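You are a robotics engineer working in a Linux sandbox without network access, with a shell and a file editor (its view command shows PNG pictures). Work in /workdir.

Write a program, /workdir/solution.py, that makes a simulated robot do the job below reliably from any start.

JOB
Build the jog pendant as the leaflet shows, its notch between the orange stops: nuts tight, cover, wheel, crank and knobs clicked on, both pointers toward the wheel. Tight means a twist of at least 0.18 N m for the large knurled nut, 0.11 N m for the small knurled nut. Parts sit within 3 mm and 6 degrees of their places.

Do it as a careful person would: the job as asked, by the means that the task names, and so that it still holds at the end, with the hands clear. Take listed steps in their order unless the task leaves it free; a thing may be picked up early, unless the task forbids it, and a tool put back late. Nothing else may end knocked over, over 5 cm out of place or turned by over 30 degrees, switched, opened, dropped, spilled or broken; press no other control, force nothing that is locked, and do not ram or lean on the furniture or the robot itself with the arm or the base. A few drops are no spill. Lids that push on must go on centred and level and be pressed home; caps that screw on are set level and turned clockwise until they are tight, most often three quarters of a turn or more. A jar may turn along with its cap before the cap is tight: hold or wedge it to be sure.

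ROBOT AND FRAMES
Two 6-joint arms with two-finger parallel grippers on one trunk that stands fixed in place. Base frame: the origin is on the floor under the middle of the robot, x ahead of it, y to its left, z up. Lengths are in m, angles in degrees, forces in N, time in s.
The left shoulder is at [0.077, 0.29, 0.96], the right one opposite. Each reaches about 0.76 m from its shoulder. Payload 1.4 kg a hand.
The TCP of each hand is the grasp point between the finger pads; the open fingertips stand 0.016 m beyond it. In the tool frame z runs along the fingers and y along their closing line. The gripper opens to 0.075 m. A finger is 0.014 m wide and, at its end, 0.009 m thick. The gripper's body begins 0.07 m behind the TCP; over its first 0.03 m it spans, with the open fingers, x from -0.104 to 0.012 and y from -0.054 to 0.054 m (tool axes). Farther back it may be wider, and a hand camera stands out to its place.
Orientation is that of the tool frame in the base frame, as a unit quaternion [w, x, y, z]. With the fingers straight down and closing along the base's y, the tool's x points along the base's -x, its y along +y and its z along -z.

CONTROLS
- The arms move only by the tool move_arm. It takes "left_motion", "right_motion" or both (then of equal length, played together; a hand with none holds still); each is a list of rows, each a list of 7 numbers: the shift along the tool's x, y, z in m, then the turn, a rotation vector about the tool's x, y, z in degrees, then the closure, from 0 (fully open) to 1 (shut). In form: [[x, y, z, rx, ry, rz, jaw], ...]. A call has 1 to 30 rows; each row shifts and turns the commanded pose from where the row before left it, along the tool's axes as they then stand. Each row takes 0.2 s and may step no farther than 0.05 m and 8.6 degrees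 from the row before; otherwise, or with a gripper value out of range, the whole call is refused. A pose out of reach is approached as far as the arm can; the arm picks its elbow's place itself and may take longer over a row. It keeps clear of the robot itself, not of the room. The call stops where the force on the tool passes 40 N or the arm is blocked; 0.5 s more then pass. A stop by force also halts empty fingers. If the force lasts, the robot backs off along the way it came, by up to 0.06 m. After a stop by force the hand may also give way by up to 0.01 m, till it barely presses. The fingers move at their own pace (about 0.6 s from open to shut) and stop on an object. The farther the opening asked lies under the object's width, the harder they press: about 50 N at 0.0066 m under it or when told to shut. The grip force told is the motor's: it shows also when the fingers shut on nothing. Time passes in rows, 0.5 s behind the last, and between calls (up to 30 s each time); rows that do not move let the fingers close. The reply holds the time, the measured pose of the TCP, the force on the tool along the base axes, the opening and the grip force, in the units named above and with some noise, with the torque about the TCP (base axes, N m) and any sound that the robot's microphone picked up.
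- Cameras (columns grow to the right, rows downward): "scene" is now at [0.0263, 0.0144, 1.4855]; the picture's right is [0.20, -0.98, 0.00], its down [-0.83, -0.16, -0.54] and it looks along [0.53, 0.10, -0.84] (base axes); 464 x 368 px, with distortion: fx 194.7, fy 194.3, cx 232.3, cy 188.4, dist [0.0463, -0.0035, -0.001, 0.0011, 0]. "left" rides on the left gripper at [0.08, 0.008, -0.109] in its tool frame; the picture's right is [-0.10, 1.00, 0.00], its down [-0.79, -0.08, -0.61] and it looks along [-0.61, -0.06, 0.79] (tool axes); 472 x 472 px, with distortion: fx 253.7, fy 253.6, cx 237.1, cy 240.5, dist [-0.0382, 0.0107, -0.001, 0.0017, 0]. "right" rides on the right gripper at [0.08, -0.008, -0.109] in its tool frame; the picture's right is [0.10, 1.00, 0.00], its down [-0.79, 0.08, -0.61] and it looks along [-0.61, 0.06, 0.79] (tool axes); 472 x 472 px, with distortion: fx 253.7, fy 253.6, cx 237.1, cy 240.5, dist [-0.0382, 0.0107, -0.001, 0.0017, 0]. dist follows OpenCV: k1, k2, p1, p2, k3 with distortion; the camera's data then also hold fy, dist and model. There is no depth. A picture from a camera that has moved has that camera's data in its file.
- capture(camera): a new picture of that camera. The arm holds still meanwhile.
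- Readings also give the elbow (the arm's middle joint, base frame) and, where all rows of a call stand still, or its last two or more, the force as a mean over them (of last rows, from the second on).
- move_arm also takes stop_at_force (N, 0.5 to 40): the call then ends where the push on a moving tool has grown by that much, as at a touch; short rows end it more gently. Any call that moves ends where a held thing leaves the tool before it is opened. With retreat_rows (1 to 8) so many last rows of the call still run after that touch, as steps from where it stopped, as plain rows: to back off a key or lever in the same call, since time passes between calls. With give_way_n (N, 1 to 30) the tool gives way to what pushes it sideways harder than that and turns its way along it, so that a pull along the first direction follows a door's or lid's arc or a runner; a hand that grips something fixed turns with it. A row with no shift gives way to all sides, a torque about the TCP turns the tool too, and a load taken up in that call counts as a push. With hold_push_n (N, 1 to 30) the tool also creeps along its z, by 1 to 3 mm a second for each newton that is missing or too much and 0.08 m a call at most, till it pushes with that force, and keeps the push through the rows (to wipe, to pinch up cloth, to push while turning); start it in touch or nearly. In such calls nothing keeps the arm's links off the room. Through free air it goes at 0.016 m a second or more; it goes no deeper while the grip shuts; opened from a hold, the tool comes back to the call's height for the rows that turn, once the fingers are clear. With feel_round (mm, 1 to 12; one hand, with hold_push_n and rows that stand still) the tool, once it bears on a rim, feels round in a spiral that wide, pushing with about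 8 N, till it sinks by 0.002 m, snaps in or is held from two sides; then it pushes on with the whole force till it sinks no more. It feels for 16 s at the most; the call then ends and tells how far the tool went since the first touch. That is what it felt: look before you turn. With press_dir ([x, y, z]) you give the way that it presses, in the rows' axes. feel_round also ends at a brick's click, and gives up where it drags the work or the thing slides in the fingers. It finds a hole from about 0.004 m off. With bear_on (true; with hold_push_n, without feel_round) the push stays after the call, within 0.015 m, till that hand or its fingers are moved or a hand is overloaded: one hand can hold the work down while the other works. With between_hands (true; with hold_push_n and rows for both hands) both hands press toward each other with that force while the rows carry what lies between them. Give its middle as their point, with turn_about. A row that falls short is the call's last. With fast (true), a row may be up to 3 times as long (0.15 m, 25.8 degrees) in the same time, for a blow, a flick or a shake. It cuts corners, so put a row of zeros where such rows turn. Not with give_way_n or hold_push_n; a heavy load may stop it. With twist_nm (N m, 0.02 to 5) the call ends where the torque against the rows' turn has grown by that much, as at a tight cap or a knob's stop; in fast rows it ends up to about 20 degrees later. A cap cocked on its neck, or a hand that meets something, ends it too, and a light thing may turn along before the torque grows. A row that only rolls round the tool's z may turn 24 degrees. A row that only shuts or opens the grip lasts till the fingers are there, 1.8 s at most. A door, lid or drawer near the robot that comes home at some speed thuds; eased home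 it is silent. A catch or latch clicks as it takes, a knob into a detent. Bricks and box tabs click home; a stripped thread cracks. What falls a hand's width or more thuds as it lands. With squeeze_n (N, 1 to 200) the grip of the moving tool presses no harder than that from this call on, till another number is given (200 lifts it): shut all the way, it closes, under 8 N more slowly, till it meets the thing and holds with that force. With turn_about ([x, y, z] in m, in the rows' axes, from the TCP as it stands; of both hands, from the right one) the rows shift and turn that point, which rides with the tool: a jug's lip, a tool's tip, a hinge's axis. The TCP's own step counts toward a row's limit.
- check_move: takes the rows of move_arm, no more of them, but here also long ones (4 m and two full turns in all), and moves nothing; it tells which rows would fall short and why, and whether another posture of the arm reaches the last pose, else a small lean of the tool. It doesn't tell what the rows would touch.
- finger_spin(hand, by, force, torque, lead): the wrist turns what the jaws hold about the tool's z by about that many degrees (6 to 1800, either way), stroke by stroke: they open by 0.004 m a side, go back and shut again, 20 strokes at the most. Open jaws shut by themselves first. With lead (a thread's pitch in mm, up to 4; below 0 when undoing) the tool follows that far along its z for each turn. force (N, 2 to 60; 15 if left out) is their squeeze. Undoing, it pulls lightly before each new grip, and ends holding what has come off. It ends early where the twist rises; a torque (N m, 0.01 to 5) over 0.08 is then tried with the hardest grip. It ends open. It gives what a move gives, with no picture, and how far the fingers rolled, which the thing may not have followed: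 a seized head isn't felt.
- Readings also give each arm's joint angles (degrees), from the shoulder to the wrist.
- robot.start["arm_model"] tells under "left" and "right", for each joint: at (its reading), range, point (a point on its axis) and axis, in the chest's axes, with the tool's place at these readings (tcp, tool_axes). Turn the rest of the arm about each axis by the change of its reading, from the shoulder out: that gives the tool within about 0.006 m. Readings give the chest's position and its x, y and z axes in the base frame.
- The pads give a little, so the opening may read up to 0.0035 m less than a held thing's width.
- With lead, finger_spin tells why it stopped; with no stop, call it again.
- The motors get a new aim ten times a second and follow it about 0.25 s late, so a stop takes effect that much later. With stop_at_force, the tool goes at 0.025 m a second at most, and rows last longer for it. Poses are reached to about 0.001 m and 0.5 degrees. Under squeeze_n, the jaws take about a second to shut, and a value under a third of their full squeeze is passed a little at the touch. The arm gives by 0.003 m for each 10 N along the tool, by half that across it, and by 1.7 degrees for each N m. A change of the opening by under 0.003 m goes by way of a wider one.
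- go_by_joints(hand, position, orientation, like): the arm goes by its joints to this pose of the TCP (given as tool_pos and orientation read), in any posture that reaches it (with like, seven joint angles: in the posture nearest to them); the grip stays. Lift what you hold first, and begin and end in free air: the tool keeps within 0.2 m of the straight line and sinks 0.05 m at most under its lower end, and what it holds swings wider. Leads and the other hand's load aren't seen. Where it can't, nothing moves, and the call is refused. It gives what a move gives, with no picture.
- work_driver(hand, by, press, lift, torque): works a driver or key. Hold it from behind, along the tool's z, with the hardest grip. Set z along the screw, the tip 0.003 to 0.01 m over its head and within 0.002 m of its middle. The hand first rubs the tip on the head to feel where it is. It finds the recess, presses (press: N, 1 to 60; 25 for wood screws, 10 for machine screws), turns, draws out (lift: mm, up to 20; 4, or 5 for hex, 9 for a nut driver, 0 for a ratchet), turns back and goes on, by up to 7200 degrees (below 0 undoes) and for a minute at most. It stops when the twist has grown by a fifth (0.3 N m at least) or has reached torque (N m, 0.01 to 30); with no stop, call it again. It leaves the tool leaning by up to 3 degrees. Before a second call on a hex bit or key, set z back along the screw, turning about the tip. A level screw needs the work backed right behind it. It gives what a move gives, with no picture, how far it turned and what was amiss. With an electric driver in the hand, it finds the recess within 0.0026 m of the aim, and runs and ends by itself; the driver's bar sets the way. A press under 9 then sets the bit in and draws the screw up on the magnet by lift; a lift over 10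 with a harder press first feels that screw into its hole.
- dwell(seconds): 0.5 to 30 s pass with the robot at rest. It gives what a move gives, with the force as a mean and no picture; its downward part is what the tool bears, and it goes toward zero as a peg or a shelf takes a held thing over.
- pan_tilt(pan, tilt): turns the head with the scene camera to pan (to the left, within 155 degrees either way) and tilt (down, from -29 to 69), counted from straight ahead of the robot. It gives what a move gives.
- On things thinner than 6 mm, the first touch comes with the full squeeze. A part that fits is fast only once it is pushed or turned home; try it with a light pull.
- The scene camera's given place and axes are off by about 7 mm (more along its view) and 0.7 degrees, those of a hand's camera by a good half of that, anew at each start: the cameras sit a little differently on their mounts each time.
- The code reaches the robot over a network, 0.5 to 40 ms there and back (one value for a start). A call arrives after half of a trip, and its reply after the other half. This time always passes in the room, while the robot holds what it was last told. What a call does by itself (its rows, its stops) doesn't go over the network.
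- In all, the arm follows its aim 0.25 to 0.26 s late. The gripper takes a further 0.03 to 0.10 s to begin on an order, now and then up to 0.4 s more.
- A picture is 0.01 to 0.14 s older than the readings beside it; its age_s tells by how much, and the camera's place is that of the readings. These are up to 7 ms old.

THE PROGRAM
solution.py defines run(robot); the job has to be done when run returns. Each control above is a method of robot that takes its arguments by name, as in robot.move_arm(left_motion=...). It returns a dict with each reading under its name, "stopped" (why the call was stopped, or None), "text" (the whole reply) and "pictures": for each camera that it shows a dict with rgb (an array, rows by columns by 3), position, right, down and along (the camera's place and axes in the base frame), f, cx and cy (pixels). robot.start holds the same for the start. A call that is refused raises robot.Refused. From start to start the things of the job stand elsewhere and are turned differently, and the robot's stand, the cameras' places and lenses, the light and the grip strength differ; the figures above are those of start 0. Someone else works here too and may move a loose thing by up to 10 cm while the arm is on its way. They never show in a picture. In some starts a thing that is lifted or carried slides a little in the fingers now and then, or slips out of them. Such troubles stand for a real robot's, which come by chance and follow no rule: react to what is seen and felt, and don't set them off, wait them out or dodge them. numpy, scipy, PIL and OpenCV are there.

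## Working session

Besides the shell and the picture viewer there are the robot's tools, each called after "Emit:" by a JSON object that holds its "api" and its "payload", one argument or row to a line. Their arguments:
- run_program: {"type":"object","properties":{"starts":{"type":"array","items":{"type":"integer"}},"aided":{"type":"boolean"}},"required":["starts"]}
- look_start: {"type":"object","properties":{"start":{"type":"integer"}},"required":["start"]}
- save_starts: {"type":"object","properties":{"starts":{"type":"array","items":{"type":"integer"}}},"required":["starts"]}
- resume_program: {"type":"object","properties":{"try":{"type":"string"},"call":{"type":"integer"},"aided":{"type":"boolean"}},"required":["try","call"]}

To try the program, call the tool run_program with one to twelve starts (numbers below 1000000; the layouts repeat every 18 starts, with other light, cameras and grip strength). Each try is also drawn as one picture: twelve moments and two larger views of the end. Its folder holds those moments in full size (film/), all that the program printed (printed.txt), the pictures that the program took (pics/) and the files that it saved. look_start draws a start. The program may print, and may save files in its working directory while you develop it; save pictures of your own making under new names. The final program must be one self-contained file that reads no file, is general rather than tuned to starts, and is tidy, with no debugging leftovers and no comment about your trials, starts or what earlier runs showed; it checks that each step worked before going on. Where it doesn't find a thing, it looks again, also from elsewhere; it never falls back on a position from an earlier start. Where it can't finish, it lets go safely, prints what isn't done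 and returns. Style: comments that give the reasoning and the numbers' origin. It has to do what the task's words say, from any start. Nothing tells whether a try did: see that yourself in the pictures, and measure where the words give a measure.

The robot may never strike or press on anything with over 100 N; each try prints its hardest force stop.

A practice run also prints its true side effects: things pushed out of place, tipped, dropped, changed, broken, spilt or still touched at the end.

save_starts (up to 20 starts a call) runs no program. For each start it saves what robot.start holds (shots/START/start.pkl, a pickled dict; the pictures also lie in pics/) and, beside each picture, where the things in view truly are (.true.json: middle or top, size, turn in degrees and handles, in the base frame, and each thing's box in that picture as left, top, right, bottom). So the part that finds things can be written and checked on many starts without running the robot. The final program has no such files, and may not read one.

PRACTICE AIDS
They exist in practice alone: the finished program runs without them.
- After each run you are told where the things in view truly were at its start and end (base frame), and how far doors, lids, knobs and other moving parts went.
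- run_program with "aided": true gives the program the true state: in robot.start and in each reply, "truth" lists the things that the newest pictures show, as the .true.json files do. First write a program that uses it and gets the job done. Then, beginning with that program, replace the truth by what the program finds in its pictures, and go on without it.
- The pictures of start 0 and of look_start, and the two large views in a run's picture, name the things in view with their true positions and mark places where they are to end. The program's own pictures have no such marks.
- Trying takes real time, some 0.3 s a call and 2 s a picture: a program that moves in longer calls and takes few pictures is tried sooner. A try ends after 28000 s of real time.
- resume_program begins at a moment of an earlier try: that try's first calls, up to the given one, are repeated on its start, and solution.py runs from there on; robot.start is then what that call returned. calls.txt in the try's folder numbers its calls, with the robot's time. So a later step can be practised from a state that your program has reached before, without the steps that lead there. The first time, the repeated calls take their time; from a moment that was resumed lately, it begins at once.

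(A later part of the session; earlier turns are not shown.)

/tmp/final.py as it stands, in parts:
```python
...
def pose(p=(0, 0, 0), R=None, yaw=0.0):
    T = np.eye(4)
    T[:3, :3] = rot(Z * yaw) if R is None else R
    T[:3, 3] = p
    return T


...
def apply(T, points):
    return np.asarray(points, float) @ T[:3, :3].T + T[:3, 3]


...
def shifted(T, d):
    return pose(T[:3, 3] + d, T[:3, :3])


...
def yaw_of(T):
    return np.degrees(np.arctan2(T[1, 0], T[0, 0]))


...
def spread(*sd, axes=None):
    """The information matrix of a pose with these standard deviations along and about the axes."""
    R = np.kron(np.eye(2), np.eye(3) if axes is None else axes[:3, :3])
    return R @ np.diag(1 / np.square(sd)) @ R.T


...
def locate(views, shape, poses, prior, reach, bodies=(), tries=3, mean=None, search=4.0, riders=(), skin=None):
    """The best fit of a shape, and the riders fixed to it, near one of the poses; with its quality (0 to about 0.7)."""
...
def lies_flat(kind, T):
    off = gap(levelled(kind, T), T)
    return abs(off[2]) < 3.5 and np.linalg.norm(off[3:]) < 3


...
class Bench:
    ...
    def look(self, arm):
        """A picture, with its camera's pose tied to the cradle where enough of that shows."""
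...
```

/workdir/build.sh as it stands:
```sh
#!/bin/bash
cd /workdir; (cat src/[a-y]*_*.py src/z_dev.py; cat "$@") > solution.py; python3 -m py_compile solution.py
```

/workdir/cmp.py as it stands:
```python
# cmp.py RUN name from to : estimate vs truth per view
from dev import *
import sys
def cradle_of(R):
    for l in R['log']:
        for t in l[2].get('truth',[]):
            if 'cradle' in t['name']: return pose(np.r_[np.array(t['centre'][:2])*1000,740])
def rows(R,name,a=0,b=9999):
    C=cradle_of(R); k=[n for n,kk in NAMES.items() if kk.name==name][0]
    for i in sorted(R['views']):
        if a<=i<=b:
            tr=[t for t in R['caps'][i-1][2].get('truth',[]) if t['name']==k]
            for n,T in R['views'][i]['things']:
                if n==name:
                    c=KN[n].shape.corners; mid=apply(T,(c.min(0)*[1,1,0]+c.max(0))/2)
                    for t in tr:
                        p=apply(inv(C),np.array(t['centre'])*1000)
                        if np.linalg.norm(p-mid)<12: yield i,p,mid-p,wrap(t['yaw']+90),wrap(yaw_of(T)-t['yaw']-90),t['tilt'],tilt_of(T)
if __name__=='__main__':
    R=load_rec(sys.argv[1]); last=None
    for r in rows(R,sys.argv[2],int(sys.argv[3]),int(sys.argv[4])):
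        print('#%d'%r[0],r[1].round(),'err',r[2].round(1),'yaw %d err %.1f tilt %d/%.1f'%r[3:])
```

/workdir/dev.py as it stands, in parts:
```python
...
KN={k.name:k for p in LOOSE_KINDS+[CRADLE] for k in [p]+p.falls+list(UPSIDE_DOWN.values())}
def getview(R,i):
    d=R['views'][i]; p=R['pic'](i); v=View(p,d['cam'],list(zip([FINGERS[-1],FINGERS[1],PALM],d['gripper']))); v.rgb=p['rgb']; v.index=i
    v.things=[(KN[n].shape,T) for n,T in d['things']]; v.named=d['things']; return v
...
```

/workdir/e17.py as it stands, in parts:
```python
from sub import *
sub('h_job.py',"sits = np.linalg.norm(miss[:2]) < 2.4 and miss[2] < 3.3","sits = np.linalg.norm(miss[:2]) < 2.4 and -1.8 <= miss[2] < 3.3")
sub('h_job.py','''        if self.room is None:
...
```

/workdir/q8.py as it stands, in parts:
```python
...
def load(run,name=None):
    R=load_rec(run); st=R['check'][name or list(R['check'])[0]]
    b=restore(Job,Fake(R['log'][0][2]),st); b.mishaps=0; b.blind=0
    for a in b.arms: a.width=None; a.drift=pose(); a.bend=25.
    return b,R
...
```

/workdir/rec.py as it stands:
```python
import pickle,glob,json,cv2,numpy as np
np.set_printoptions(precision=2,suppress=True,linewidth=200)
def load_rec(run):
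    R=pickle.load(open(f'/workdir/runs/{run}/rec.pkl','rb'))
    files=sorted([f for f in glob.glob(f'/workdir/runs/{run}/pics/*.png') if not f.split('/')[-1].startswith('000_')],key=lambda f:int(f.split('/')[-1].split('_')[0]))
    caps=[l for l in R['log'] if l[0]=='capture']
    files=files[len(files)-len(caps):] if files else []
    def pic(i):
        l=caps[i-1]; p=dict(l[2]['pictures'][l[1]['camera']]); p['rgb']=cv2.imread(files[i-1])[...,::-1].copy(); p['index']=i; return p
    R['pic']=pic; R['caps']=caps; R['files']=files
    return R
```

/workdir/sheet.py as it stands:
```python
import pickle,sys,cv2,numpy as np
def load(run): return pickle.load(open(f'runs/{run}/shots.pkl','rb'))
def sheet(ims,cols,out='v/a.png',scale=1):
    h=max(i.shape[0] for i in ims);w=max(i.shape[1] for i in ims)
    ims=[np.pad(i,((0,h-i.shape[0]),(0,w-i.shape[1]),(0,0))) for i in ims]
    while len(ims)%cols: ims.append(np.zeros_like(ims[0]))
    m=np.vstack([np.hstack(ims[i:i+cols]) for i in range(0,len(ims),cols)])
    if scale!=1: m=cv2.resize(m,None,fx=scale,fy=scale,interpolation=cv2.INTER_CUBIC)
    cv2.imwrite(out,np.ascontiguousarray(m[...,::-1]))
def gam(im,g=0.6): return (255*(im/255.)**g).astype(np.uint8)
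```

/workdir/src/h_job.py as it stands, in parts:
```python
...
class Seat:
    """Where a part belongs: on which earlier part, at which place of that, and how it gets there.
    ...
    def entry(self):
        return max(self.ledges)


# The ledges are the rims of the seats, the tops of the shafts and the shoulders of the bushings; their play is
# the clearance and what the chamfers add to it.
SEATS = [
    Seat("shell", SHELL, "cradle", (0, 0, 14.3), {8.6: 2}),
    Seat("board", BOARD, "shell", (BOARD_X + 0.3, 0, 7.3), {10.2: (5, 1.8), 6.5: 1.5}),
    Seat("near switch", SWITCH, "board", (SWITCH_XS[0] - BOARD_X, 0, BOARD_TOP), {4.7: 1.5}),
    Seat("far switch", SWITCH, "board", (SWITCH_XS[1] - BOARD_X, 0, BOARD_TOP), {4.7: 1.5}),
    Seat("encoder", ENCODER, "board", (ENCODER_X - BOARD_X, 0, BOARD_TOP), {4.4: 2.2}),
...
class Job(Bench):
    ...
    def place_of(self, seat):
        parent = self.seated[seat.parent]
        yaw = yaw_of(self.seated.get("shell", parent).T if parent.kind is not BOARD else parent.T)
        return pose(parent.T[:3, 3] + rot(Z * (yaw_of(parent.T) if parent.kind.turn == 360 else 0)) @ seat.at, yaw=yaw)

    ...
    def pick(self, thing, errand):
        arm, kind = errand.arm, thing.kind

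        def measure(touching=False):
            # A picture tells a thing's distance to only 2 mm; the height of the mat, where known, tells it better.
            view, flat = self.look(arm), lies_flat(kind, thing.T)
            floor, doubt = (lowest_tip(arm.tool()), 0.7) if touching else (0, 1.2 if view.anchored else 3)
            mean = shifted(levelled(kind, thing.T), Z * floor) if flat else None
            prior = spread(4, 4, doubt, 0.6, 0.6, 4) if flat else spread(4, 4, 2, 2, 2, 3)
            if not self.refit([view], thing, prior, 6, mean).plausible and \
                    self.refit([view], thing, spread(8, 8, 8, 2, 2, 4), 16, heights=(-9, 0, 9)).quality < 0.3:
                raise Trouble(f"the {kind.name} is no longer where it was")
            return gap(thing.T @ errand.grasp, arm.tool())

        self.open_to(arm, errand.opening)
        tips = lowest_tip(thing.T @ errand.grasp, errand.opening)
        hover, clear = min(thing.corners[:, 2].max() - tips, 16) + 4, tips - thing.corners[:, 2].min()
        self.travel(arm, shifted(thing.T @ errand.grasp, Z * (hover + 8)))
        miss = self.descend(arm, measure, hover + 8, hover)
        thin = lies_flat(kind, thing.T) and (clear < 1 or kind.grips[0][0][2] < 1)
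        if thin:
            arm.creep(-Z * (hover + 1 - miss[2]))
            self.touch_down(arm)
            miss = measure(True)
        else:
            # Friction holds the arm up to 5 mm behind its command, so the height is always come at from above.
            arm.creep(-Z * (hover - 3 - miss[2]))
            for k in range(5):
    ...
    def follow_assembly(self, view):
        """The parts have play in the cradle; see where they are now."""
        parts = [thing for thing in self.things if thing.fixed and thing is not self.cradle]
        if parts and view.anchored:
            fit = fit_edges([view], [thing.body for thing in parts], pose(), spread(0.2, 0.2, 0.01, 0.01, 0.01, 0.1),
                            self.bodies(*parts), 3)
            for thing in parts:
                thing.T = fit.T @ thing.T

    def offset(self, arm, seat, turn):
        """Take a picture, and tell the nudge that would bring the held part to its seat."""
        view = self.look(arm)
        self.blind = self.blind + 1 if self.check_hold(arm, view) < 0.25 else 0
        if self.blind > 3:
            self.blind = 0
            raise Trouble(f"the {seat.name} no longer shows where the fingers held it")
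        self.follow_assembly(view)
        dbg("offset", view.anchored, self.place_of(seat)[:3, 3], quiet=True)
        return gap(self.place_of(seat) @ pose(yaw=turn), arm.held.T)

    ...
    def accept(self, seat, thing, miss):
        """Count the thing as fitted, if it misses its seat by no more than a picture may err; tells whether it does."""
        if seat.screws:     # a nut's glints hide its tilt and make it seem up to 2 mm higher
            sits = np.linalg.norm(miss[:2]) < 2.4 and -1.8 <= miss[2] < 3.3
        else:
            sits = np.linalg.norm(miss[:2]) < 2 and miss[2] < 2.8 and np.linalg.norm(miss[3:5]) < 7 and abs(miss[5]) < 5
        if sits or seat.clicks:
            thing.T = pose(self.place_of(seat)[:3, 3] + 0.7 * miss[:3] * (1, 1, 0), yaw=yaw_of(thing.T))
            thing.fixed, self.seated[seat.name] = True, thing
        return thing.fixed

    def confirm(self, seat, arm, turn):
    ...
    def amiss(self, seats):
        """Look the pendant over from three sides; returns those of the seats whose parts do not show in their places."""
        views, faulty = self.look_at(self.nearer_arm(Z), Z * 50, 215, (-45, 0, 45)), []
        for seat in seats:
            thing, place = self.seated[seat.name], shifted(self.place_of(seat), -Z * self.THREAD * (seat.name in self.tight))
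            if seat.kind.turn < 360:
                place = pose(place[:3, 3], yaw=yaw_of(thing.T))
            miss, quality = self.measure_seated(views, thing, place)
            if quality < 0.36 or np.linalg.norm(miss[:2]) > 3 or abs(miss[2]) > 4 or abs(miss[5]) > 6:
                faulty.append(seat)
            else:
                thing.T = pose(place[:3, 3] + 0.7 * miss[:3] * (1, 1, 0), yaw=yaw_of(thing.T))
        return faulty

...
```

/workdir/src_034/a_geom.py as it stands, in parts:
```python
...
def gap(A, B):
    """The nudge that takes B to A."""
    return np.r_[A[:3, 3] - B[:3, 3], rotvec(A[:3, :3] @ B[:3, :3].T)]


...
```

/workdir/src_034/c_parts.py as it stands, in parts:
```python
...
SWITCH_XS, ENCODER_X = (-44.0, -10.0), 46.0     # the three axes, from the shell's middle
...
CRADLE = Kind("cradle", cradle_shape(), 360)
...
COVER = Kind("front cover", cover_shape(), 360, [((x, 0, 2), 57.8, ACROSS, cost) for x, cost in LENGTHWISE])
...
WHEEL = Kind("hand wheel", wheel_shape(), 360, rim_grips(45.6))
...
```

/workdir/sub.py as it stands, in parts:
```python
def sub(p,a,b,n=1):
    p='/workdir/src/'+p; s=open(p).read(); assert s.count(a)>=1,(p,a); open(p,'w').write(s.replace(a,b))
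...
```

View /workdir/v/a.png

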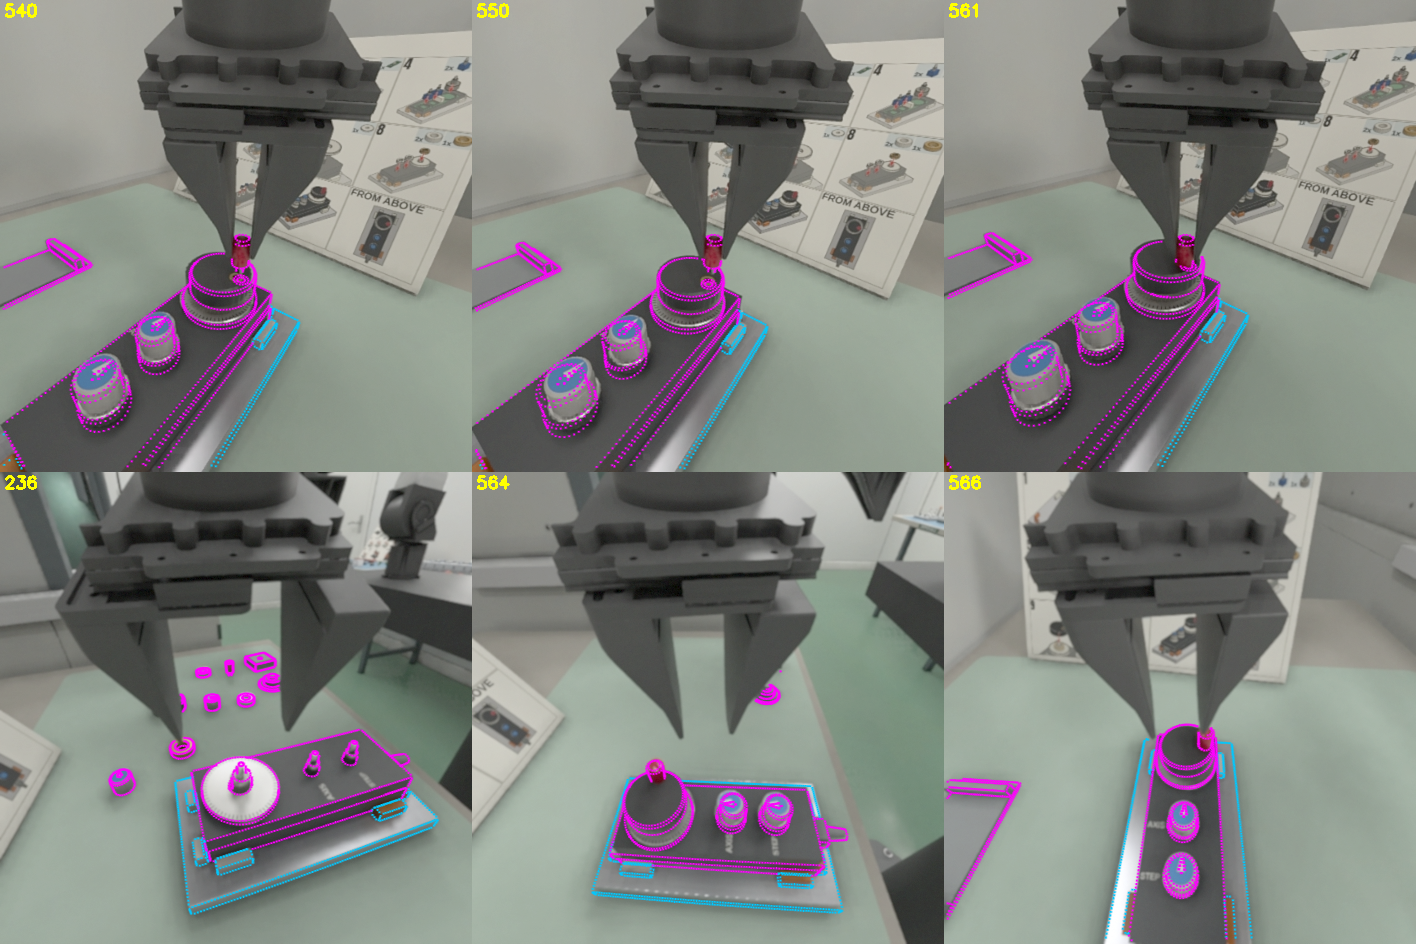

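```bash
cd /workdir; cat q8.py | head -30; sed -n 1,60p dev.py; grep -E "look (left|right)" runs/035_start19/log.txt | awk '{print $1,$4,$(NF-1)}' | sed 's/q=//' | awk '{k=int($1/100); n[k]++; s[k]+=$3; if ($3<=0.44) b[k]++} END {for (k=0;k<18;k++) printf "%d: %.2f %d/%d\n",k*100,s[k]/n[k],b[k],n[k]}' | paste -sd' '; grep -E "seated (back|circ|front|rot|enc|cab)" runs/035_start19/log.txt | head -8 | cut -c1-130
```

```text
# offline planning check from a checkpoint: vantage + errands for all loose things
from dev import *
import sys,time
exec(open('src/z_dev.py').read())
def dbg(*a,**k): pass
class Fake:
    def __init__(s,st): s.start=st
def load(run,name=None):
    R=load_rec(run); st=R['check'][name or list(R['check'])[0]]
    b=restore(Job,Fake(R['log'][0][2]),st); b.mishaps=0; b.blind=0
    for a in b.arms: a.width=None; a.drift=pose(); a.bend=25.
    return b,R
if __name__=='__main__':
  for run,p,yaw in (('027_start6',(-79,348,0),29),('027_start4',(-94,362,0),174)):
    b,R=load(run)
    for t in b.loose(GLAND): b.things.remove(t)
    g=Thing(GLAND,pose(p,yaw=yaw)@pose((4.2,0,0))); b.things.append(g); arm=b.arms[0]
    for turn in (-35,35):
        T=b.vantage(arm,g.middle,215,turn); print(turn, None if T is None else (T[:3,3],yaw_of(T@pose(yaw=180)),180-tilt_of(T)))
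    t0=time.time(); e=Planner(b,g).aside(arm); print(e and (e.cost,e.width,180-tilt_of(e.grasp),e.goal[:3,3]),time.time()-t0)
from rec import *
from sheet import sheet,gam
import glob as _g
for f in sorted(_g.glob('/workdir/src/[a-y]*_*.py')): exec(open(f).read())
NAMES={'back shell':SHELL,'circuit board':BOARD,'rotary switch':SWITCH,'round encoder':ENCODER,'cable gland':GLAND,'front cover':COVER,'scale ring':RING,'small knurled nut':SMALL_NUT,'large knurled nut':LARGE_NUT,'hand wheel':WHEEL,'selector knob':KNOB,'crank handle':CRANK,'board rest':REST,'ring peg':PEG,'crank block':BLOCK,'assembly cradle':CRADLE}
def truth_T(t,C=np.eye(4)):
    k=NAMES[t['name']]; T=pose(np.array(t['centre'])*1000,yaw=t['yaw']+90)
    c=k.shape.corners; T=T@pose(-(c.min(0)*[1,1,0]+c.max(0))/2)
    return inv(C)@T
def draw(v,items,scale=2,g=0.6,bodies=()):
    im=cv2.resize(gam(v.rgb,g),None,fx=scale,fy=scale,interpolation=cv2.INTER_CUBIC)
    for it in items:
        _,uv,_=v.edges([it[:2]],bodies)
        for u in uv: cv2.circle(im,tuple(np.round(((u+.5)*scale-.5)*8).astype(int)),5,it[2] if len(it)>2 else (255,0,255),-1,cv2.LINE_AA,3)
    return im[::-1,::-1]
def mkview(R,m,C):
    p=R['pic'](m[1]); v=View(p,inv(C)@m[2],[(s,inv(m[3])@T) for s,T in fingers_at(m[4])+[(PALM,pose())]]); v.rgb=p['rgb']; v.hand=m[5]; return v
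def dbg(*a,**k): pass
KN={k.name:k for p in LOOSE_KINDS+[CRADLE] for k in [p]+p.falls+list(UPSIDE_DOWN.values())}
def getview(R,i):
    d=R['views'][i]; p=R['pic'](i); v=View(p,d['cam'],list(zip([FINGERS[-1],FINGERS[1],PALM],d['gripper']))); v.rgb=p['rgb']; v.index=i
    v.things=[(KN[n].shape,T) for n,T in d['things']]; v.named=d['things']; return v
def show(run,ids,cols=3,crop=None,scale=1,edges=True,g=0.6):
    R=load_rec(run) if isinstance(run,str) else run; ims=[]
    for i in ids:
        if i in R['views']:
            v=getview(R,i); im=cv2.resize(gam(v.rgb,g),None,fx=scale,fy=scale,interpolation=cv2.INTER_CUBIC)
            for k,it in enumerate(v.things if edges else []):
                _,uv,_=v.edges([it],v.things[:k]+v.things[k+1:])
                for u in uv: cv2.circle(im,tuple(np.round(((u+.5)*scale-.5)*8).astype(int)),4,(255,0,255) if k else (0,200,255),-1,cv2.LINE_AA,3)
        else: im=cv2.resize(gam(R['pic'](i)['rgb'],g),None,fx=scale,fy=scale,interpolation=cv2.INTER_CUBIC)
        if crop: im=im[int(crop[1]*scale):int(crop[3]*scale),int(crop[0]*scale):int(crop[2]*scale)]
        im=np.ascontiguousarray(im[::-1,::-1]); cv2.putText(im,str(i),(4,16),0,.55,(255,255,0),2); ims.append(im)
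    sheet(ims,min(cols,len(ims)))
0: 0.59 0/35 100: 0.58 0/19 200: 0.57 1/23 300: 0.51 1/21 400: 0.53 0/35 500: 0.48 4/23 600: 0.49 12/39 700: 0.48 0/27 800: 0.48 0/26 900: 0.45 16/27 1000: 0.50 0/33 1100: 0.45 12/24 1200: 0.43 14/16 1300: 0.52 5/20 1400: 0.45 16/37 1500: 0.46 14/29 1600: 0.41 33/33 1700: 0.42 12/14
 106  175s seated back shell 0.56 [0.2 -0.2 -0.4 0.4 -0.0 0.2] [0.2 -0.2 13.9] [True, True] #47
 184  297s seated circuit board 0.59 [-0.4 0.3 -0.3 -0.3 0.1 -0.3] [6.3 0.3 21.3] [True, True] #76
 242  370s seated rotary switch 0.54 [-0.2 -0.7 2.3 -0.6 -0.3 0.9] [-44.1 -0.1 25.5] [True, True] #97
 292  433s seated rotary switch 0.44 [-0.5 0.1 0.8 1.1 0.7 1.9] [-10.1 0.2 23.9] [True, True] #115
 352  512s seated encoder 0.48 [-0.3 -0.4 0.5 -0.6 -0.8 0.0] [46.3 -1.2 23.7] [True, True] #137
 449  636s seated cable gland 0.44 [0.4 -0.3 -0.9 -0.5 -4.2 0.2] [-84.1 -0.4 18.2] [True, True] #170
 453  641s seated cable gland 0.52 [0.7 0.2 -0.2 0.4 -6.0 -0.6] [-83.8 -0.2 18.8] [True, True] #172
 527  740s seated front cover 0.58 [1.8 1.8 1.3 0.6 -0.1 0.5] [0.6 1.3 33.6] [True, False] #200
```

```bash
cd /workdir; cat > q45.py <<'E'
from q8 import *
np.set_printoptions(precision=1,suppress=True,linewidth=200)
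run=sys.argv[1]; R=load_rec(run)
def rigid(named):
    out=[]
    for n,T in named:
        p=T[:3,3].copy()
        if n=='assembly cradle' or n=='cradle': out.append((n,T)); continue
        if abs(p[1])<20 and -100<p[0]<80 and p[2]>10:
            x=min((0,6.4,-44,-10,46,-84.8),key=lambda x:abs(x-p[0]))
            if n=='crank': continue
            out.append((n,pose((x,0,p[2]),yaw=0)))
    return out
for i in map(int,sys.argv[2:]):
    v=getview(R,i); res=[]
    for named in ([(n,T) for n,T in v.named if n=='cradle' or (abs(T[1,3])<20 and -100<T[0,3]<80 and T[2,3]>10 and n!='crank')],rigid(v.named)):
        riders=[(KN[n].shape,T) for n,T in named[1:]]
        fit=locate([v],CRADLE.shape,[pose()],spread(2,2,2,.5,.5,.5),6,[],mean=pose(),search=5,riders=riders)
        res.append('%.2f/%.2f n%d %s'%(fit.quality,fit.support,fit.count,gap(fit.T,pose())))
    print(i,*res,sep='  ')
E
python3 q45.py 035_start19 200 236 300 330 380 420 450 480 500 520 540 550 561 564 566; awk '$1>=440 && $1<=530' runs/035_start19/log.txt | grep -E "offset|landed|look (l|r)" | cut -c1-120 | awk 'NR%3==0' | head -24
```

```text
200  0.40/0.40 n1126 [ 0.2  1.4 -0.  -0.   0.4  0. ]  0.48/0.51 n1056 [0.3 1.6 0.4 0.2 0.2 0.1]
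236  0.51/0.56 n1166 [-0.1  0.   0.   0.1  0.1  0. ]  0.52/0.55 n1239 [-0.2 -0.5 -0.5 -0.7  0.6 -0.1]
300  0.48/0.48 n1163 [-0.1  0.  -0.1  0.1  0.1  0. ]  0.51/0.52 n1183 [-0.1 -0.1  0.5 -0.3 -0.2 -0.1]
330  0.43/0.43 n1315 [ 0.3  0.1  1.1  0.3 -0.   0.3]  0.47/0.47 n1351 [0.4 0.2 0.8 0.  0.  0.1]
380  0.50/0.50 n1027 [-0.2 -0.2  0.1 -0.1  0.2  0.1]  0.53/0.54 n1019 [-0.6  0.   1.   0.  -0.2  0.3]
420  0.41/0.43 n903 [ 0.8 -1.6 -0.7 -0.5 -0.2 -0.4]  0.48/0.50 n966 [-0.3 -1.4  0.3 -0.4  0.   0. ]
450  0.53/0.54 n1220 [ 0.1 -0.  -0.  -0.2 -0.2  0. ]  0.44/0.49 n1249 [ 0.1 -0.2 -0.8 -0.5 -0.1  0. ]
480  0.51/0.51 n390 [ 0.   0.1  0.1  0.1 -0.2  0.1]  0.53/0.53 n445 [-0.8 -1.7 -2.3 -0.5  0.   0. ]
500  0.00/0.00 n0 [0. 0. 0. 0. 0. 0.]  0.00/0.00 n0 [0. 0. 0. 0. 0. 0.]
520  0.40/0.59 n361 [ 0.8 -1.1 -1.4 -0.2  0.1 -0.3]  0.39/0.58 n373 [ 0.7 -1.2 -1.4 -0.4  0.2 -0.3]
540  0.42/0.43 n1190 [-0.4  0.5  0.5 -0.8  1.6  1.3]  0.57/0.58 n1173 [ 0.1  2.3  0.2  0.5 -0.1  0.3]
550  0.42/0.44 n1188 [ 2.2 -0.1  0.2 -0.3  1.1  0.6]  0.57/0.57 n1165 [ 1.9  0.6  0.8  0.4 -0.2  0.1]
561  0.40/0.45 n1160 [1.2 1.5 0.6 0.5 0.8 0.3]  0.50/0.56 n1126 [ 0.7  1.7  0.6  0.3 -0.3  0.2]
564  0.39/0.43 n1543 [-0.6 -4.  -1.3 -1.5  1.4 -0.5]  0.45/0.49 n1626 [-0.4 -3.4 -0.1 -1.   0.2 -0.1]
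566  0.48/0.55 n1052 [-0.5  0.2 -0.1  0.   0.7 -0. ]  0.50/0.57 n1013 [-1.   0.4 -0.2  0.1 -0.2  0.1]
 446  630s look left off=[3.1 0.3 -1.1 -0.2 -0.4 0.3] q=0.51 n=491
 453  641s look left off=[0.3 -0.3 -0.1 0.2 -0.0 -0.1] q=0.51 n=1487
 461  657s look right off=[0.3 0.2 -0.3 0.3 0.1 0.3] q=0.54 n=964
 467  663s look right off=[0.3 -0.2 -0.8 0.4 0.2 0.2] q=0.52 n=889
 473  669s look right off=[0.3 -0.2 -1.4 0.4 0.4 0.2] q=0.52 n=685
 482  685s look right off=[0.2 0.3 -0.3 -0.1 0.2 -0.1] q=0.58 n=678
 484  687s offset True [-0.1 -0.7 32.4]
 488  690s look right off=[-1.7 1.5 -0.1 0.0 0.2 0.1] q=0.55 n=600
 490  693s offset True [-0.3 -0.7 32.4]
 494  698s look right off=[-1.5 1.4 -0.2 -0.0 -0.1 0.1] q=0.57 n=617
 497  701s offset True [-0.6 -0.6 32.4]
 500  703s look right off=[-1.3 1.2 -0.3 -0.1 0.2 0.1] q=0.55 n=550
 502  706s offset True [-1.1 -0.6 32.4]
 506  711s look right off=[-0.4 -0.3 -0.9 -0.1 0.2 -0.1] q=0.54 n=545
 509  716s offset True [-1.2 -0.6 32.4]
 511  718s landed cover 1 [-1.0 -0.8 -0.9 -0.5 0.6 -0.1] 3.10 aim [0.0 0.0] home 0.94 stand 0.68
```

```bash
cd /workdir; cat > q46.py <<'E'
from cmp import *
for run in sys.argv[1:]:
    R=load_rec(run); C=cradle_of(R); on=R['check'].get('shell on',{}).get('n'); ev=[]; prev=-99
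    if on is None: continue
    for i,(n,k,r) in enumerate(R['log']):
        for t in r.get('truth',[]):
            if 'shell' in t['name'] and i>on:
                p=np.array(t['centre'])*1000-C[:3,3]-(0,0,23)
                if abs(p).max()>1.5 or t['tilt']>1:
                    if i-prev>15: ev.append('%d%s/%d'%(i,p.round().astype(int),t['tilt']))
                    prev=i
    print(run,*ev[:8])
E
python3 q46.py $(ls runs | grep -E '^0(29|30|33|34|35)') 2>&1 | tail -32
```

```text
029_start1 1126[-5  3 52]/2
029_start12
029_start15
029_start3 1152[-1  0 27]/0
029_start4
029_start8 831[0 0 1]/2 1035[ 0  4 34]/1
030_start22
030_start23
030_start24 1218[0 0 1]/2
030_start31 1048[0 0 1]/2 1111[0 0 1]/2
030_start32 1254[0 0 1]/2
030_start35
033_start0
033_start10
033_start16
033_start2
033_start9
034_start1
034_start11
034_start12
034_start3
034_start7
034_start8 809[-11   2   6]/4
035_start18
035_start19
035_start20
035_start21
035_start25
035_start26
```

```bash
cd /workdir; cat > e18.py <<'E'
from sub import *
sub('h_job.py','''            for thing in parts:
                thing.T = fit.T @ thing.T
''','''            middle = apply(fit.T, self.seated["shell"].T[:3, 3]) * (1, 1, 0)
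            for thing in parts:
                thing.T = shifted(fit.T @ thing.T, np.clip(middle, -0.7, 0.7) - middle)
''')
sub('h_job.py','"""The parts have play in the cradle; see where they are now."""','"""The shell has 0.7 mm of play in the cradle; see where it is now, with all that is in it."""')
sub('h_job.py','''            thing.T = pose(self.place_of(seat)[:3, 3] + 0.7 * miss[:3] * (1, 1, 0), yaw=yaw_of(thing.T))
            thing.fixed, self.seated[seat.name] = True, thing
        return thing.fixed
''','''            thing.T, thing.fixed, self.seated[seat.name] = seat.resting(self.place_of(seat), thing.T), True, thing
            if seat.kind is COVER:      # its holes centre the shafts
                for name, x in zip(("near switch", "far switch", "encoder"), (*SWITCH_XS, ENCODER_X)):
                    self.seated[name].T[:2, 3] = apply(thing.T, X * x)[:2]
        return thing.fixed
''')
sub('h_job.py','''                thing.T = pose(place[:3, 3] + 0.7 * miss[:3] * (1, 1, 0), yaw=yaw_of(thing.T))
''','''                thing.T = seat.resting(place, thing.T)
''')
sub('h_job.py','''        return max(self.ledges)
''','''        return max(self.ledges)

    def resting(self, place, seen):
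        """The likeliest pose of a seated part that was seen there. What is clicked or screwed on has no play."""
        share = 0 if self.clicks or self.screws else 0.7
        return pose(place[:3, 3] + share * gap(seen, place)[:3] * (1, 1, 0), yaw=yaw_of(place if self.kind is COVER else seen))
''')
sub('h_job.py','''            if quality < 0.36 or np.linalg.norm(miss[:2]) > 3''','''            least = 0.15 if seat.kind is WHEEL and "crank" in self.seated else 0.36     # the crank hides the brass eyelet
            if quality < least or np.linalg.norm(miss[:2]) > 3''')
E
python3 e18.py; cat t_inj.py; grep -n -B14 "did not get the small nut" runs/034_start3/log.txt | grep -v "look \|refit" | cut -c1-170 | head -30
```

```text
INJ={(0.3254, 0.2212, 0.2978, -0.4046): 'switch', (0.3195, 0.0898, 0.2874, -0.1686): 'knob', (0.2179, 0.5102, 0.2946, -0.4108): 'flip', (0.3081, 0.1297, 0.2609, -0.4651): 'encoder', (0.3418, 0.1925, 0.2627, -0.4601): 'large'}
def say(*a): dbg('SAY',*a)
def topple(job,kind):
    thing=job.fetch(kind)
    if job.neighbours(thing)[0]: return say('rider')
    P=Planner(job,thing); old=kind.slack,kind.turn; kind.slack,kind.turn=32,0
    e=P.best(P.free_places(job.arms[0]),30,60,True,90); kind.slack,kind.turn=old
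    if e is None: return say('no topple',kind.name)
    job.shift(thing,e); thing.T=pose(e.goal[:3,3]*(1,1,0)); job.park(e.arm); job.lose(thing); job.facing=e.goal[:3,2]
    say('toppled',kind.name); return True
def inject(job):
    s=job.link.robot.start; key=vec(*s['left_tool_pos'][:2],*s['right_tool_pos'][:2])
    inj=[v for k,v in INJ.items() if np.abs(key-k).max()<0.003]
    if not inj: return
    kind=dict(switch=SWITCH,knob=KNOB,flip=SMALL_NUT,encoder=ENCODER,large=LARGE_NUT)[inj[0]]
    if topple(job,kind) and inj[0]=='flip':
        job.facing=-job.facing
        for _ in range(3):
            job.search(kind,job.last_seen.pop(kind,None)); fallen=[t for t in job.loose(kind) if t.kind.roll]
            if not(fallen and job.inspect(fallen[0],job.nearer_arm(fallen[0].middle+Y*-40))): break
            job.roll_over(fallen[0])
        say('flipped',[t['tilt'] for t in job.link.state['truth'] if 'small kn' in t['name']])
_survey=Job.survey; DONE=[]
def survey(job,*a):
    _survey(job,*a)
    if not DONE:
        DONE.append(1)
        try: inject(job)
        except Trouble as t: say('TROUBLE',t); job.let_go()
Job.survey=survey
_run=run
def run(robot): dev_run(robot,_run)
137- 101  199s   descend 10.70 [2.2 -0.1 -1.8 0.1 -0.7 -0.0]
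140- 103  200s   descend 10.70 [0.3 -0.8 0.6 0.3 -0.2 -0.1]
147- 109  206s down [-1.8 0.2 -1.2 0.6 2.2 -0.2] tips 10.60 0.80
148- 110  208s grip 0.10 22.30
149: 111  208s SAY TROUBLE the fingers did not get the small nut properly
```

```bash
cd /workdir; awk '$1>=70 && $1<=111' runs/034_start3/log.txt | grep -v "look  \|candidate" | cut -c1-170 | tail -28; python3 - <<'E'
from cmp import *
R=load_rec('034_start3'); C=cradle_of(R)
for i in (103,109):
    print([( (np.array(t['centre'])*1000-C[:3,3]).round(),t['tilt']) for t in R['log'][i][2].get('truth',[]) if 'small kn' in t['name']])
E
```

```text
  74  111s look right off=[-0.7 2.3 1.5 0.2 -0.1 -0.1] q=0.53 n=622
  76  114s look right off=[0.6 2.1 2.0 -0.2 -0.1 0.1] q=0.52 n=386
  78  116s look right off=[0.9 1.5 1.9 0.3 -0.3 0.2] q=0.46 n=201
  80  119s look right off=[1.1 0.8 0.8 0.3 -0.3 -0.5] q=0.52 n=356
  80  119s found  ring 0.71 cover 0.69 board 0.67 block 0.65 wheel 0.62 e nut 0.62 l nut 0.61 shell 0.60 knob 0.59 knob 0.58 coder 0.57 g peg 0.54 witch 0.53 crank 0.52 l
  84  155s inspect small nut 0.60 [-0.8 0.2 -0.5 0.0 0.0 0.0] tilt 0.24 [-22.0 -290.5 3.1] #37
  84  155s relay small nut left 6.30 [-86.8 81.8 10.8] 60.00 lean 45.00 tilt 75.00
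  91  189s refit small nut 0.21 [-21.1 -283.5 1.3] q=0.19 n=58 #38
  91  189s refit small nut 0.44 [-27.1 -295.9 7.3] q=0.43 n=65 #38
  91  189s   descend 18.70 [-4.7 -5.5 6.4 -1.2 1.9 -0.3]
  93  191s refit small nut 0.48 [-29.0 -294.8 7.6] q=0.47 n=63 #39
  93  191s   descend 10.70 [-1.4 0.4 2.6 -0.5 1.4 0.4]
  95  192s refit small nut 0.39 [-28.3 -294.3 7.5] q=0.39 n=66 #40
  95  192s   descend 10.70 [0.8 1.4 1.0 -1.1 1.2 0.2]
  97  194s refit small nut 0.42 [-30.1 -293.2 7.3] q=0.42 n=63 #41
  97  194s   descend 10.70 [-0.6 1.8 1.3 -0.4 0.9 -0.0]
  99  196s refit small nut 0.41 [-24.8 -294.4 7.3] q=0.41 n=70 #42
  99  196s   descend 10.70 [4.3 -0.6 0.9 -0.6 -0.5 0.1]
 101  199s refit small nut 0.41 [-24.0 -294.4 7.7] q=0.41 n=74 #43
 101  199s   descend 10.70 [2.2 -0.1 -1.8 0.1 -0.7 -0.0]
 103  200s refit small nut 0.43 [-26.7 -294.1 7.3] q=0.43 n=68 #44
 103  200s   descend 10.70 [0.3 -0.8 0.6 0.3 -0.2 -0.1]
 105  202s refit small nut 0.41 [-27.5 -294.2 7.7] q=0.40 n=66 #45
 107  204s refit small nut 0.45 [-27.7 -292.5 7.8] q=0.37 n=56 #46
 109  206s refit small nut 0.41 [-28.7 -292.6 8.2] q=0.38 n=59 #47
 109  206s down [-1.8 0.2 -1.2 0.6 2.2 -0.2] tips 10.60 0.80
 110  208s grip 0.10 22.30
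 111  208s SAY TROUBLE the fingers did not get the small nut properly
[(array([ -22., -291.,    4.]), 0), (array([  82., -287.,    4.]), 0)]
[(array([ -22., -291.,    4.]), 0), (array([  82., -287.,    4.]), 0)]
```

```bash
cd /workdir; cat > e19.py <<'E'
from sub import *
sub('h_job.py','''        arm, kind = errand.arm, thing.kind

        def measure(touching=False):''','''        arm, kind, flat = errand.arm, thing.kind, lies_flat(thing.kind, thing.T)

        def measure(touching=False):''')
sub('h_job.py',"view, flat = self.look(arm), lies_flat(kind, thing.T)","view = self.look(arm)")
sub('h_job.py',"thin = lies_flat(kind, thing.T) and (","thin = flat and (")
E
python3 e19.py; for r in 035_start20 033_start10 035_start26; do echo $r; grep -E "errand gland|landed gland|shoved gland" runs/$r/log.txt | cut -c12-125; done | head -64
```

```text
035_start20
errand gland left 1.84 yaw 91.13 lean 10.00 open 32.80
landed gland 1 [-0.1 0.9 -8.9 0.1 0.0 0.2] 4.30 aim [0.0 -0.0] home 0.00 stand 9.88
landed gland 2 [-1.8 1.3 -12.4 0.1 -0.1 0.1] 6.80 aim [0.2 0.3] home 0.00 stand 12.90
landed gland 3 [-0.4 -1.3 -9.1 -0.0 0.0 0.2] 5.00 aim [0.1 0.3] home 0.00 stand 9.72
shoved gland [-0.2 -1.1 -9.2 0.1 -0.4 0.0] 6.10 home 0.00
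landed gland 4 [-0.9 -0.7 -12.1 0.2 -0.2 0.1] 5.30 aim [0.2 0.1] home 0.00 stand 12.64
landed gland 5 [-0.5 0.7 -8.9 -0.3 0.7 -0.1] 4.80 aim [-0.1 0.1] home 0.00 stand 9.54
landed gland 6 [1.1 0.2 -12.3 -0.1 0.4 0.1] 6.20 aim [-0.0 0.3] home 0.00 stand 12.92
shoved gland [1.1 0.2 -12.4 0.3 -0.2 -0.1] 6.20 home 0.00
landed gland 7 [-0.6 1.0 -8.8 0.3 0.4 -0.3] 6.90 aim [0.1 0.3] home 0.00 stand 9.54
landed gland 8 [-2.6 1.6 -12.4 -0.1 0.1 0.0] 6.90 aim [0.2 0.3] home 0.00 stand 12.99
landed gland 9 [-1.0 -0.2 -11.9 0.1 0.4 0.1] 7.10 aim [0.2 0.3] home 0.00 stand 12.54
shoved gland [-0.8 -0.2 -12.0 0.3 0.2 0.1] 5.80 home 0.00
landed gland 10 [-2.2 0.7 -12.2 0.2 0.2 -0.1] 5.20 aim [0.0 0.3] home 0.00 stand 12.83
landed gland 11 [2.2 -1.4 -12.1 0.0 0.2 0.0] 7.00 aim [-0.0 0.3] home 0.00 stand 12.72
landed gland 12 [0.2 -0.7 -11.8 -0.0 0.1 -0.0] 8.30 aim [0.0 0.3] home 0.00 stand 12.38
shoved gland [0.3 -0.7 -12.0 0.3 -0.3 -0.0] 7.30 home 0.00
landed gland 13 [0.2 -0.2 -11.8 -0.1 0.2 0.2] 6.70 aim [0.1 0.3] home 0.00 stand 12.39
landed gland 14 [-0.3 0.0 1.1 -0.3 0.1 0.4] 5.00 aim [0.4 0.2] home 0.96 stand -0.38
033_start10
errand gland left 0.82 yaw 41.01 lean 20.00 open 32.80
landed gland 1 [-0.8 0.2 -15.1 -0.1 -0.1 0.1] 12.60 aim [-0.0 0.0] home 0.00 stand 13.73
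landed gland 2 [0.2 0.3 -15.1 -0.0 0.3 0.2] 10.30 aim [-1.4 0.1] home 0.00 stand 13.15
landed gland 3 [3.1 -0.6 -15.1 0.1 0.3 0.1] 13.00 aim [-2.1 0.1] home 0.00 stand 13.11
shoved gland [2.9 -0.6 -15.0 0.1 0.4 0.1] 11.90 home 0.00
landed gland 4 [-0.6 1.1 -14.1 -0.2 -2.0 0.0] 11.80 aim [-1.7 0.1] home 0.00 stand 12.30
landed gland 5 [-0.9 1.0 -13.9 0.3 0.7 -0.1] 11.20 aim [-1.7 0.1] home 0.00 stand 12.22
landed gland 6 [2.5 -0.7 -13.6 0.1 0.4 -0.1] 12.90 aim [-1.7 0.1] home 0.00 stand 12.09
shoved gland [2.3 -0.6 -13.7 0.1 0.5 -0.1] 11.50 home 0.00
landed gland 7 [0.4 0.8 -13.9 0.1 0.2 -0.0] 10.80 aim [-1.4 0.0] home 0.00 stand 12.35
landed gland 8 [4.1 -0.9 -13.7 -0.1 0.2 -0.0] 14.50 aim [-1.6 0.0] home 0.00 stand 12.21
landed gland 9 [1.1 0.5 -10.6 -0.0 0.2 0.1] 11.50 aim [-1.5 0.0] home 0.00 stand 9.34
shoved gland [1.1 0.6 -10.6 -0.0 0.2 0.1] 10.90 home 0.00
landed gland 10 [0.8 0.1 -13.8 0.0 0.3 0.2] 12.60 aim [-1.4 0.5] home 0.00 stand 12.53
landed gland 11 [1.8 -0.7 -13.6 0.0 0.2 0.3] 15.70 aim [-1.6 0.5] home 0.00 stand 12.48
landed gland 12 [0.6 1.0 -14.0 -0.1 0.1 0.1] 10.70 aim [-1.4 0.4] home 0.00 stand 12.71
shoved gland [-0.2 1.2 -13.9 0.2 0.2 0.1] 9.10 home 0.00
landed gland 13 [1.5 -0.1 -0.5 0.2 0.6 -0.0] 7.50 aim [-1.7 0.4] home 0.88 stand -0.71
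shoved gland [1.3 0.1 -0.5 0.6 0.3 0.2] 9.40 home 0.88
035_start26
errand gland left 1.68 yaw -89.94 lean 10.00 open 32.80
landed gland 1 [0.4 0.7 -10.5 0.0 -0.1 0.3] 5.40 aim [-0.0 0.0] home 0.00 stand 10.90
landed gland 2 [-0.4 1.4 -14.0 0.1 -0.2 0.2] 5.50 aim [0.1 0.3] home 0.00 stand 13.36
landed gland 3 [-0.2 -0.0 -14.0 0.2 0.0 -0.2] 6.60 aim [-0.6 0.4] home 0.00 stand 13.00
shoved gland [0.2 -0.0 -14.1 0.6 -0.2 -0.5] 6.10 home 0.00
landed gland 4 [1.1 -1.0 -10.7 -0.1 0.4 -0.1] 5.10 aim [-0.9 0.4] home 0.00 stand 9.83
landed gland 5 [0.8 0.3 -10.2 0.1 0.7 0.1] 5.70 aim [-0.9 0.0] home 0.00 stand 9.61
landed gland 6 [0.9 1.6 -10.5 -0.0 -0.0 0.0] 4.00 aim [-0.9 0.3] home 0.00 stand 10.06
shoved gland [0.9 1.7 -10.4 1.0 -0.6 -0.3] 4.50 home 0.00
landed gland 7 [-0.2 1.7 -13.6 -0.2 0.0 0.4] 8.10 aim [-0.9 0.4] home 0.00 stand 12.88
landed gland 8 [0.8 -1.0 -10.5 -0.2 0.4 0.3] 4.20 aim [-1.0 0.5] home 0.00 stand 9.81
landed gland 9 [0.8 0.3 -0.5 -0.0 0.9 -0.4] 5.00 aim [-1.0 0.1] home 0.95 stand -0.15
```

```bash
cd /workdir
./build.sh t_job.py; python3 smoke.py; cat > smoke2.py <<'E'
from q8 import *
np.set_printoptions(precision=1,suppress=True,linewidth=200)
j,R=load('035_start19','cover on'); t=j.seated.pop('cover'); t.fixed=False
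print(j.accept(SEATS[6],t,gap(t.T,j.place_of(SEATS[6]))),{k:v.T[:3,3] for k,v in j.seated.items()})
for i in (200,205,210,215,220,225,230,236):
    v=getview(R,i); v.anchored=True; j.follow_assembly(v); print(j.seated['shell'].T[:3,3],end=' ')
E
python3 smoke2.py; rm -rf runs/029* runs/031* runs/032_start2*
```

```text
[141] {'far nut', 'near nut', 'large nut'} {'large': True, 'turned': np.float64(1105.9737378408433), 'snug': True, 'proofs': 3}
True {'cradle': array([0., 0., 0.]), 'shell': array([-1.3, -0.6, 14.3]), 'board': array([ 4.9, -0.4, 21.6]), 'near switch': array([-45.3,  -0.6,  23.2]), 'far switch': array([-11.3,  -0.6,  23.2]), 'encoder': array([44.7, -0.5, 23.2]), 'gland': array([-85.6,  -0.6,  19.1]), 'cover': array([-1.3, -0.6, 32.4])}
[-0.   0.4 14.3] [-0.   0.4 14.3] [-0.   0.4 14.3] [-0.2  0.2 14.3] [ 0.   0.3 14.3] [ 0.1  0.3 14.3] [ 0.5 -0.1 14.3] [ 0.2  0.4 14.3] 
```

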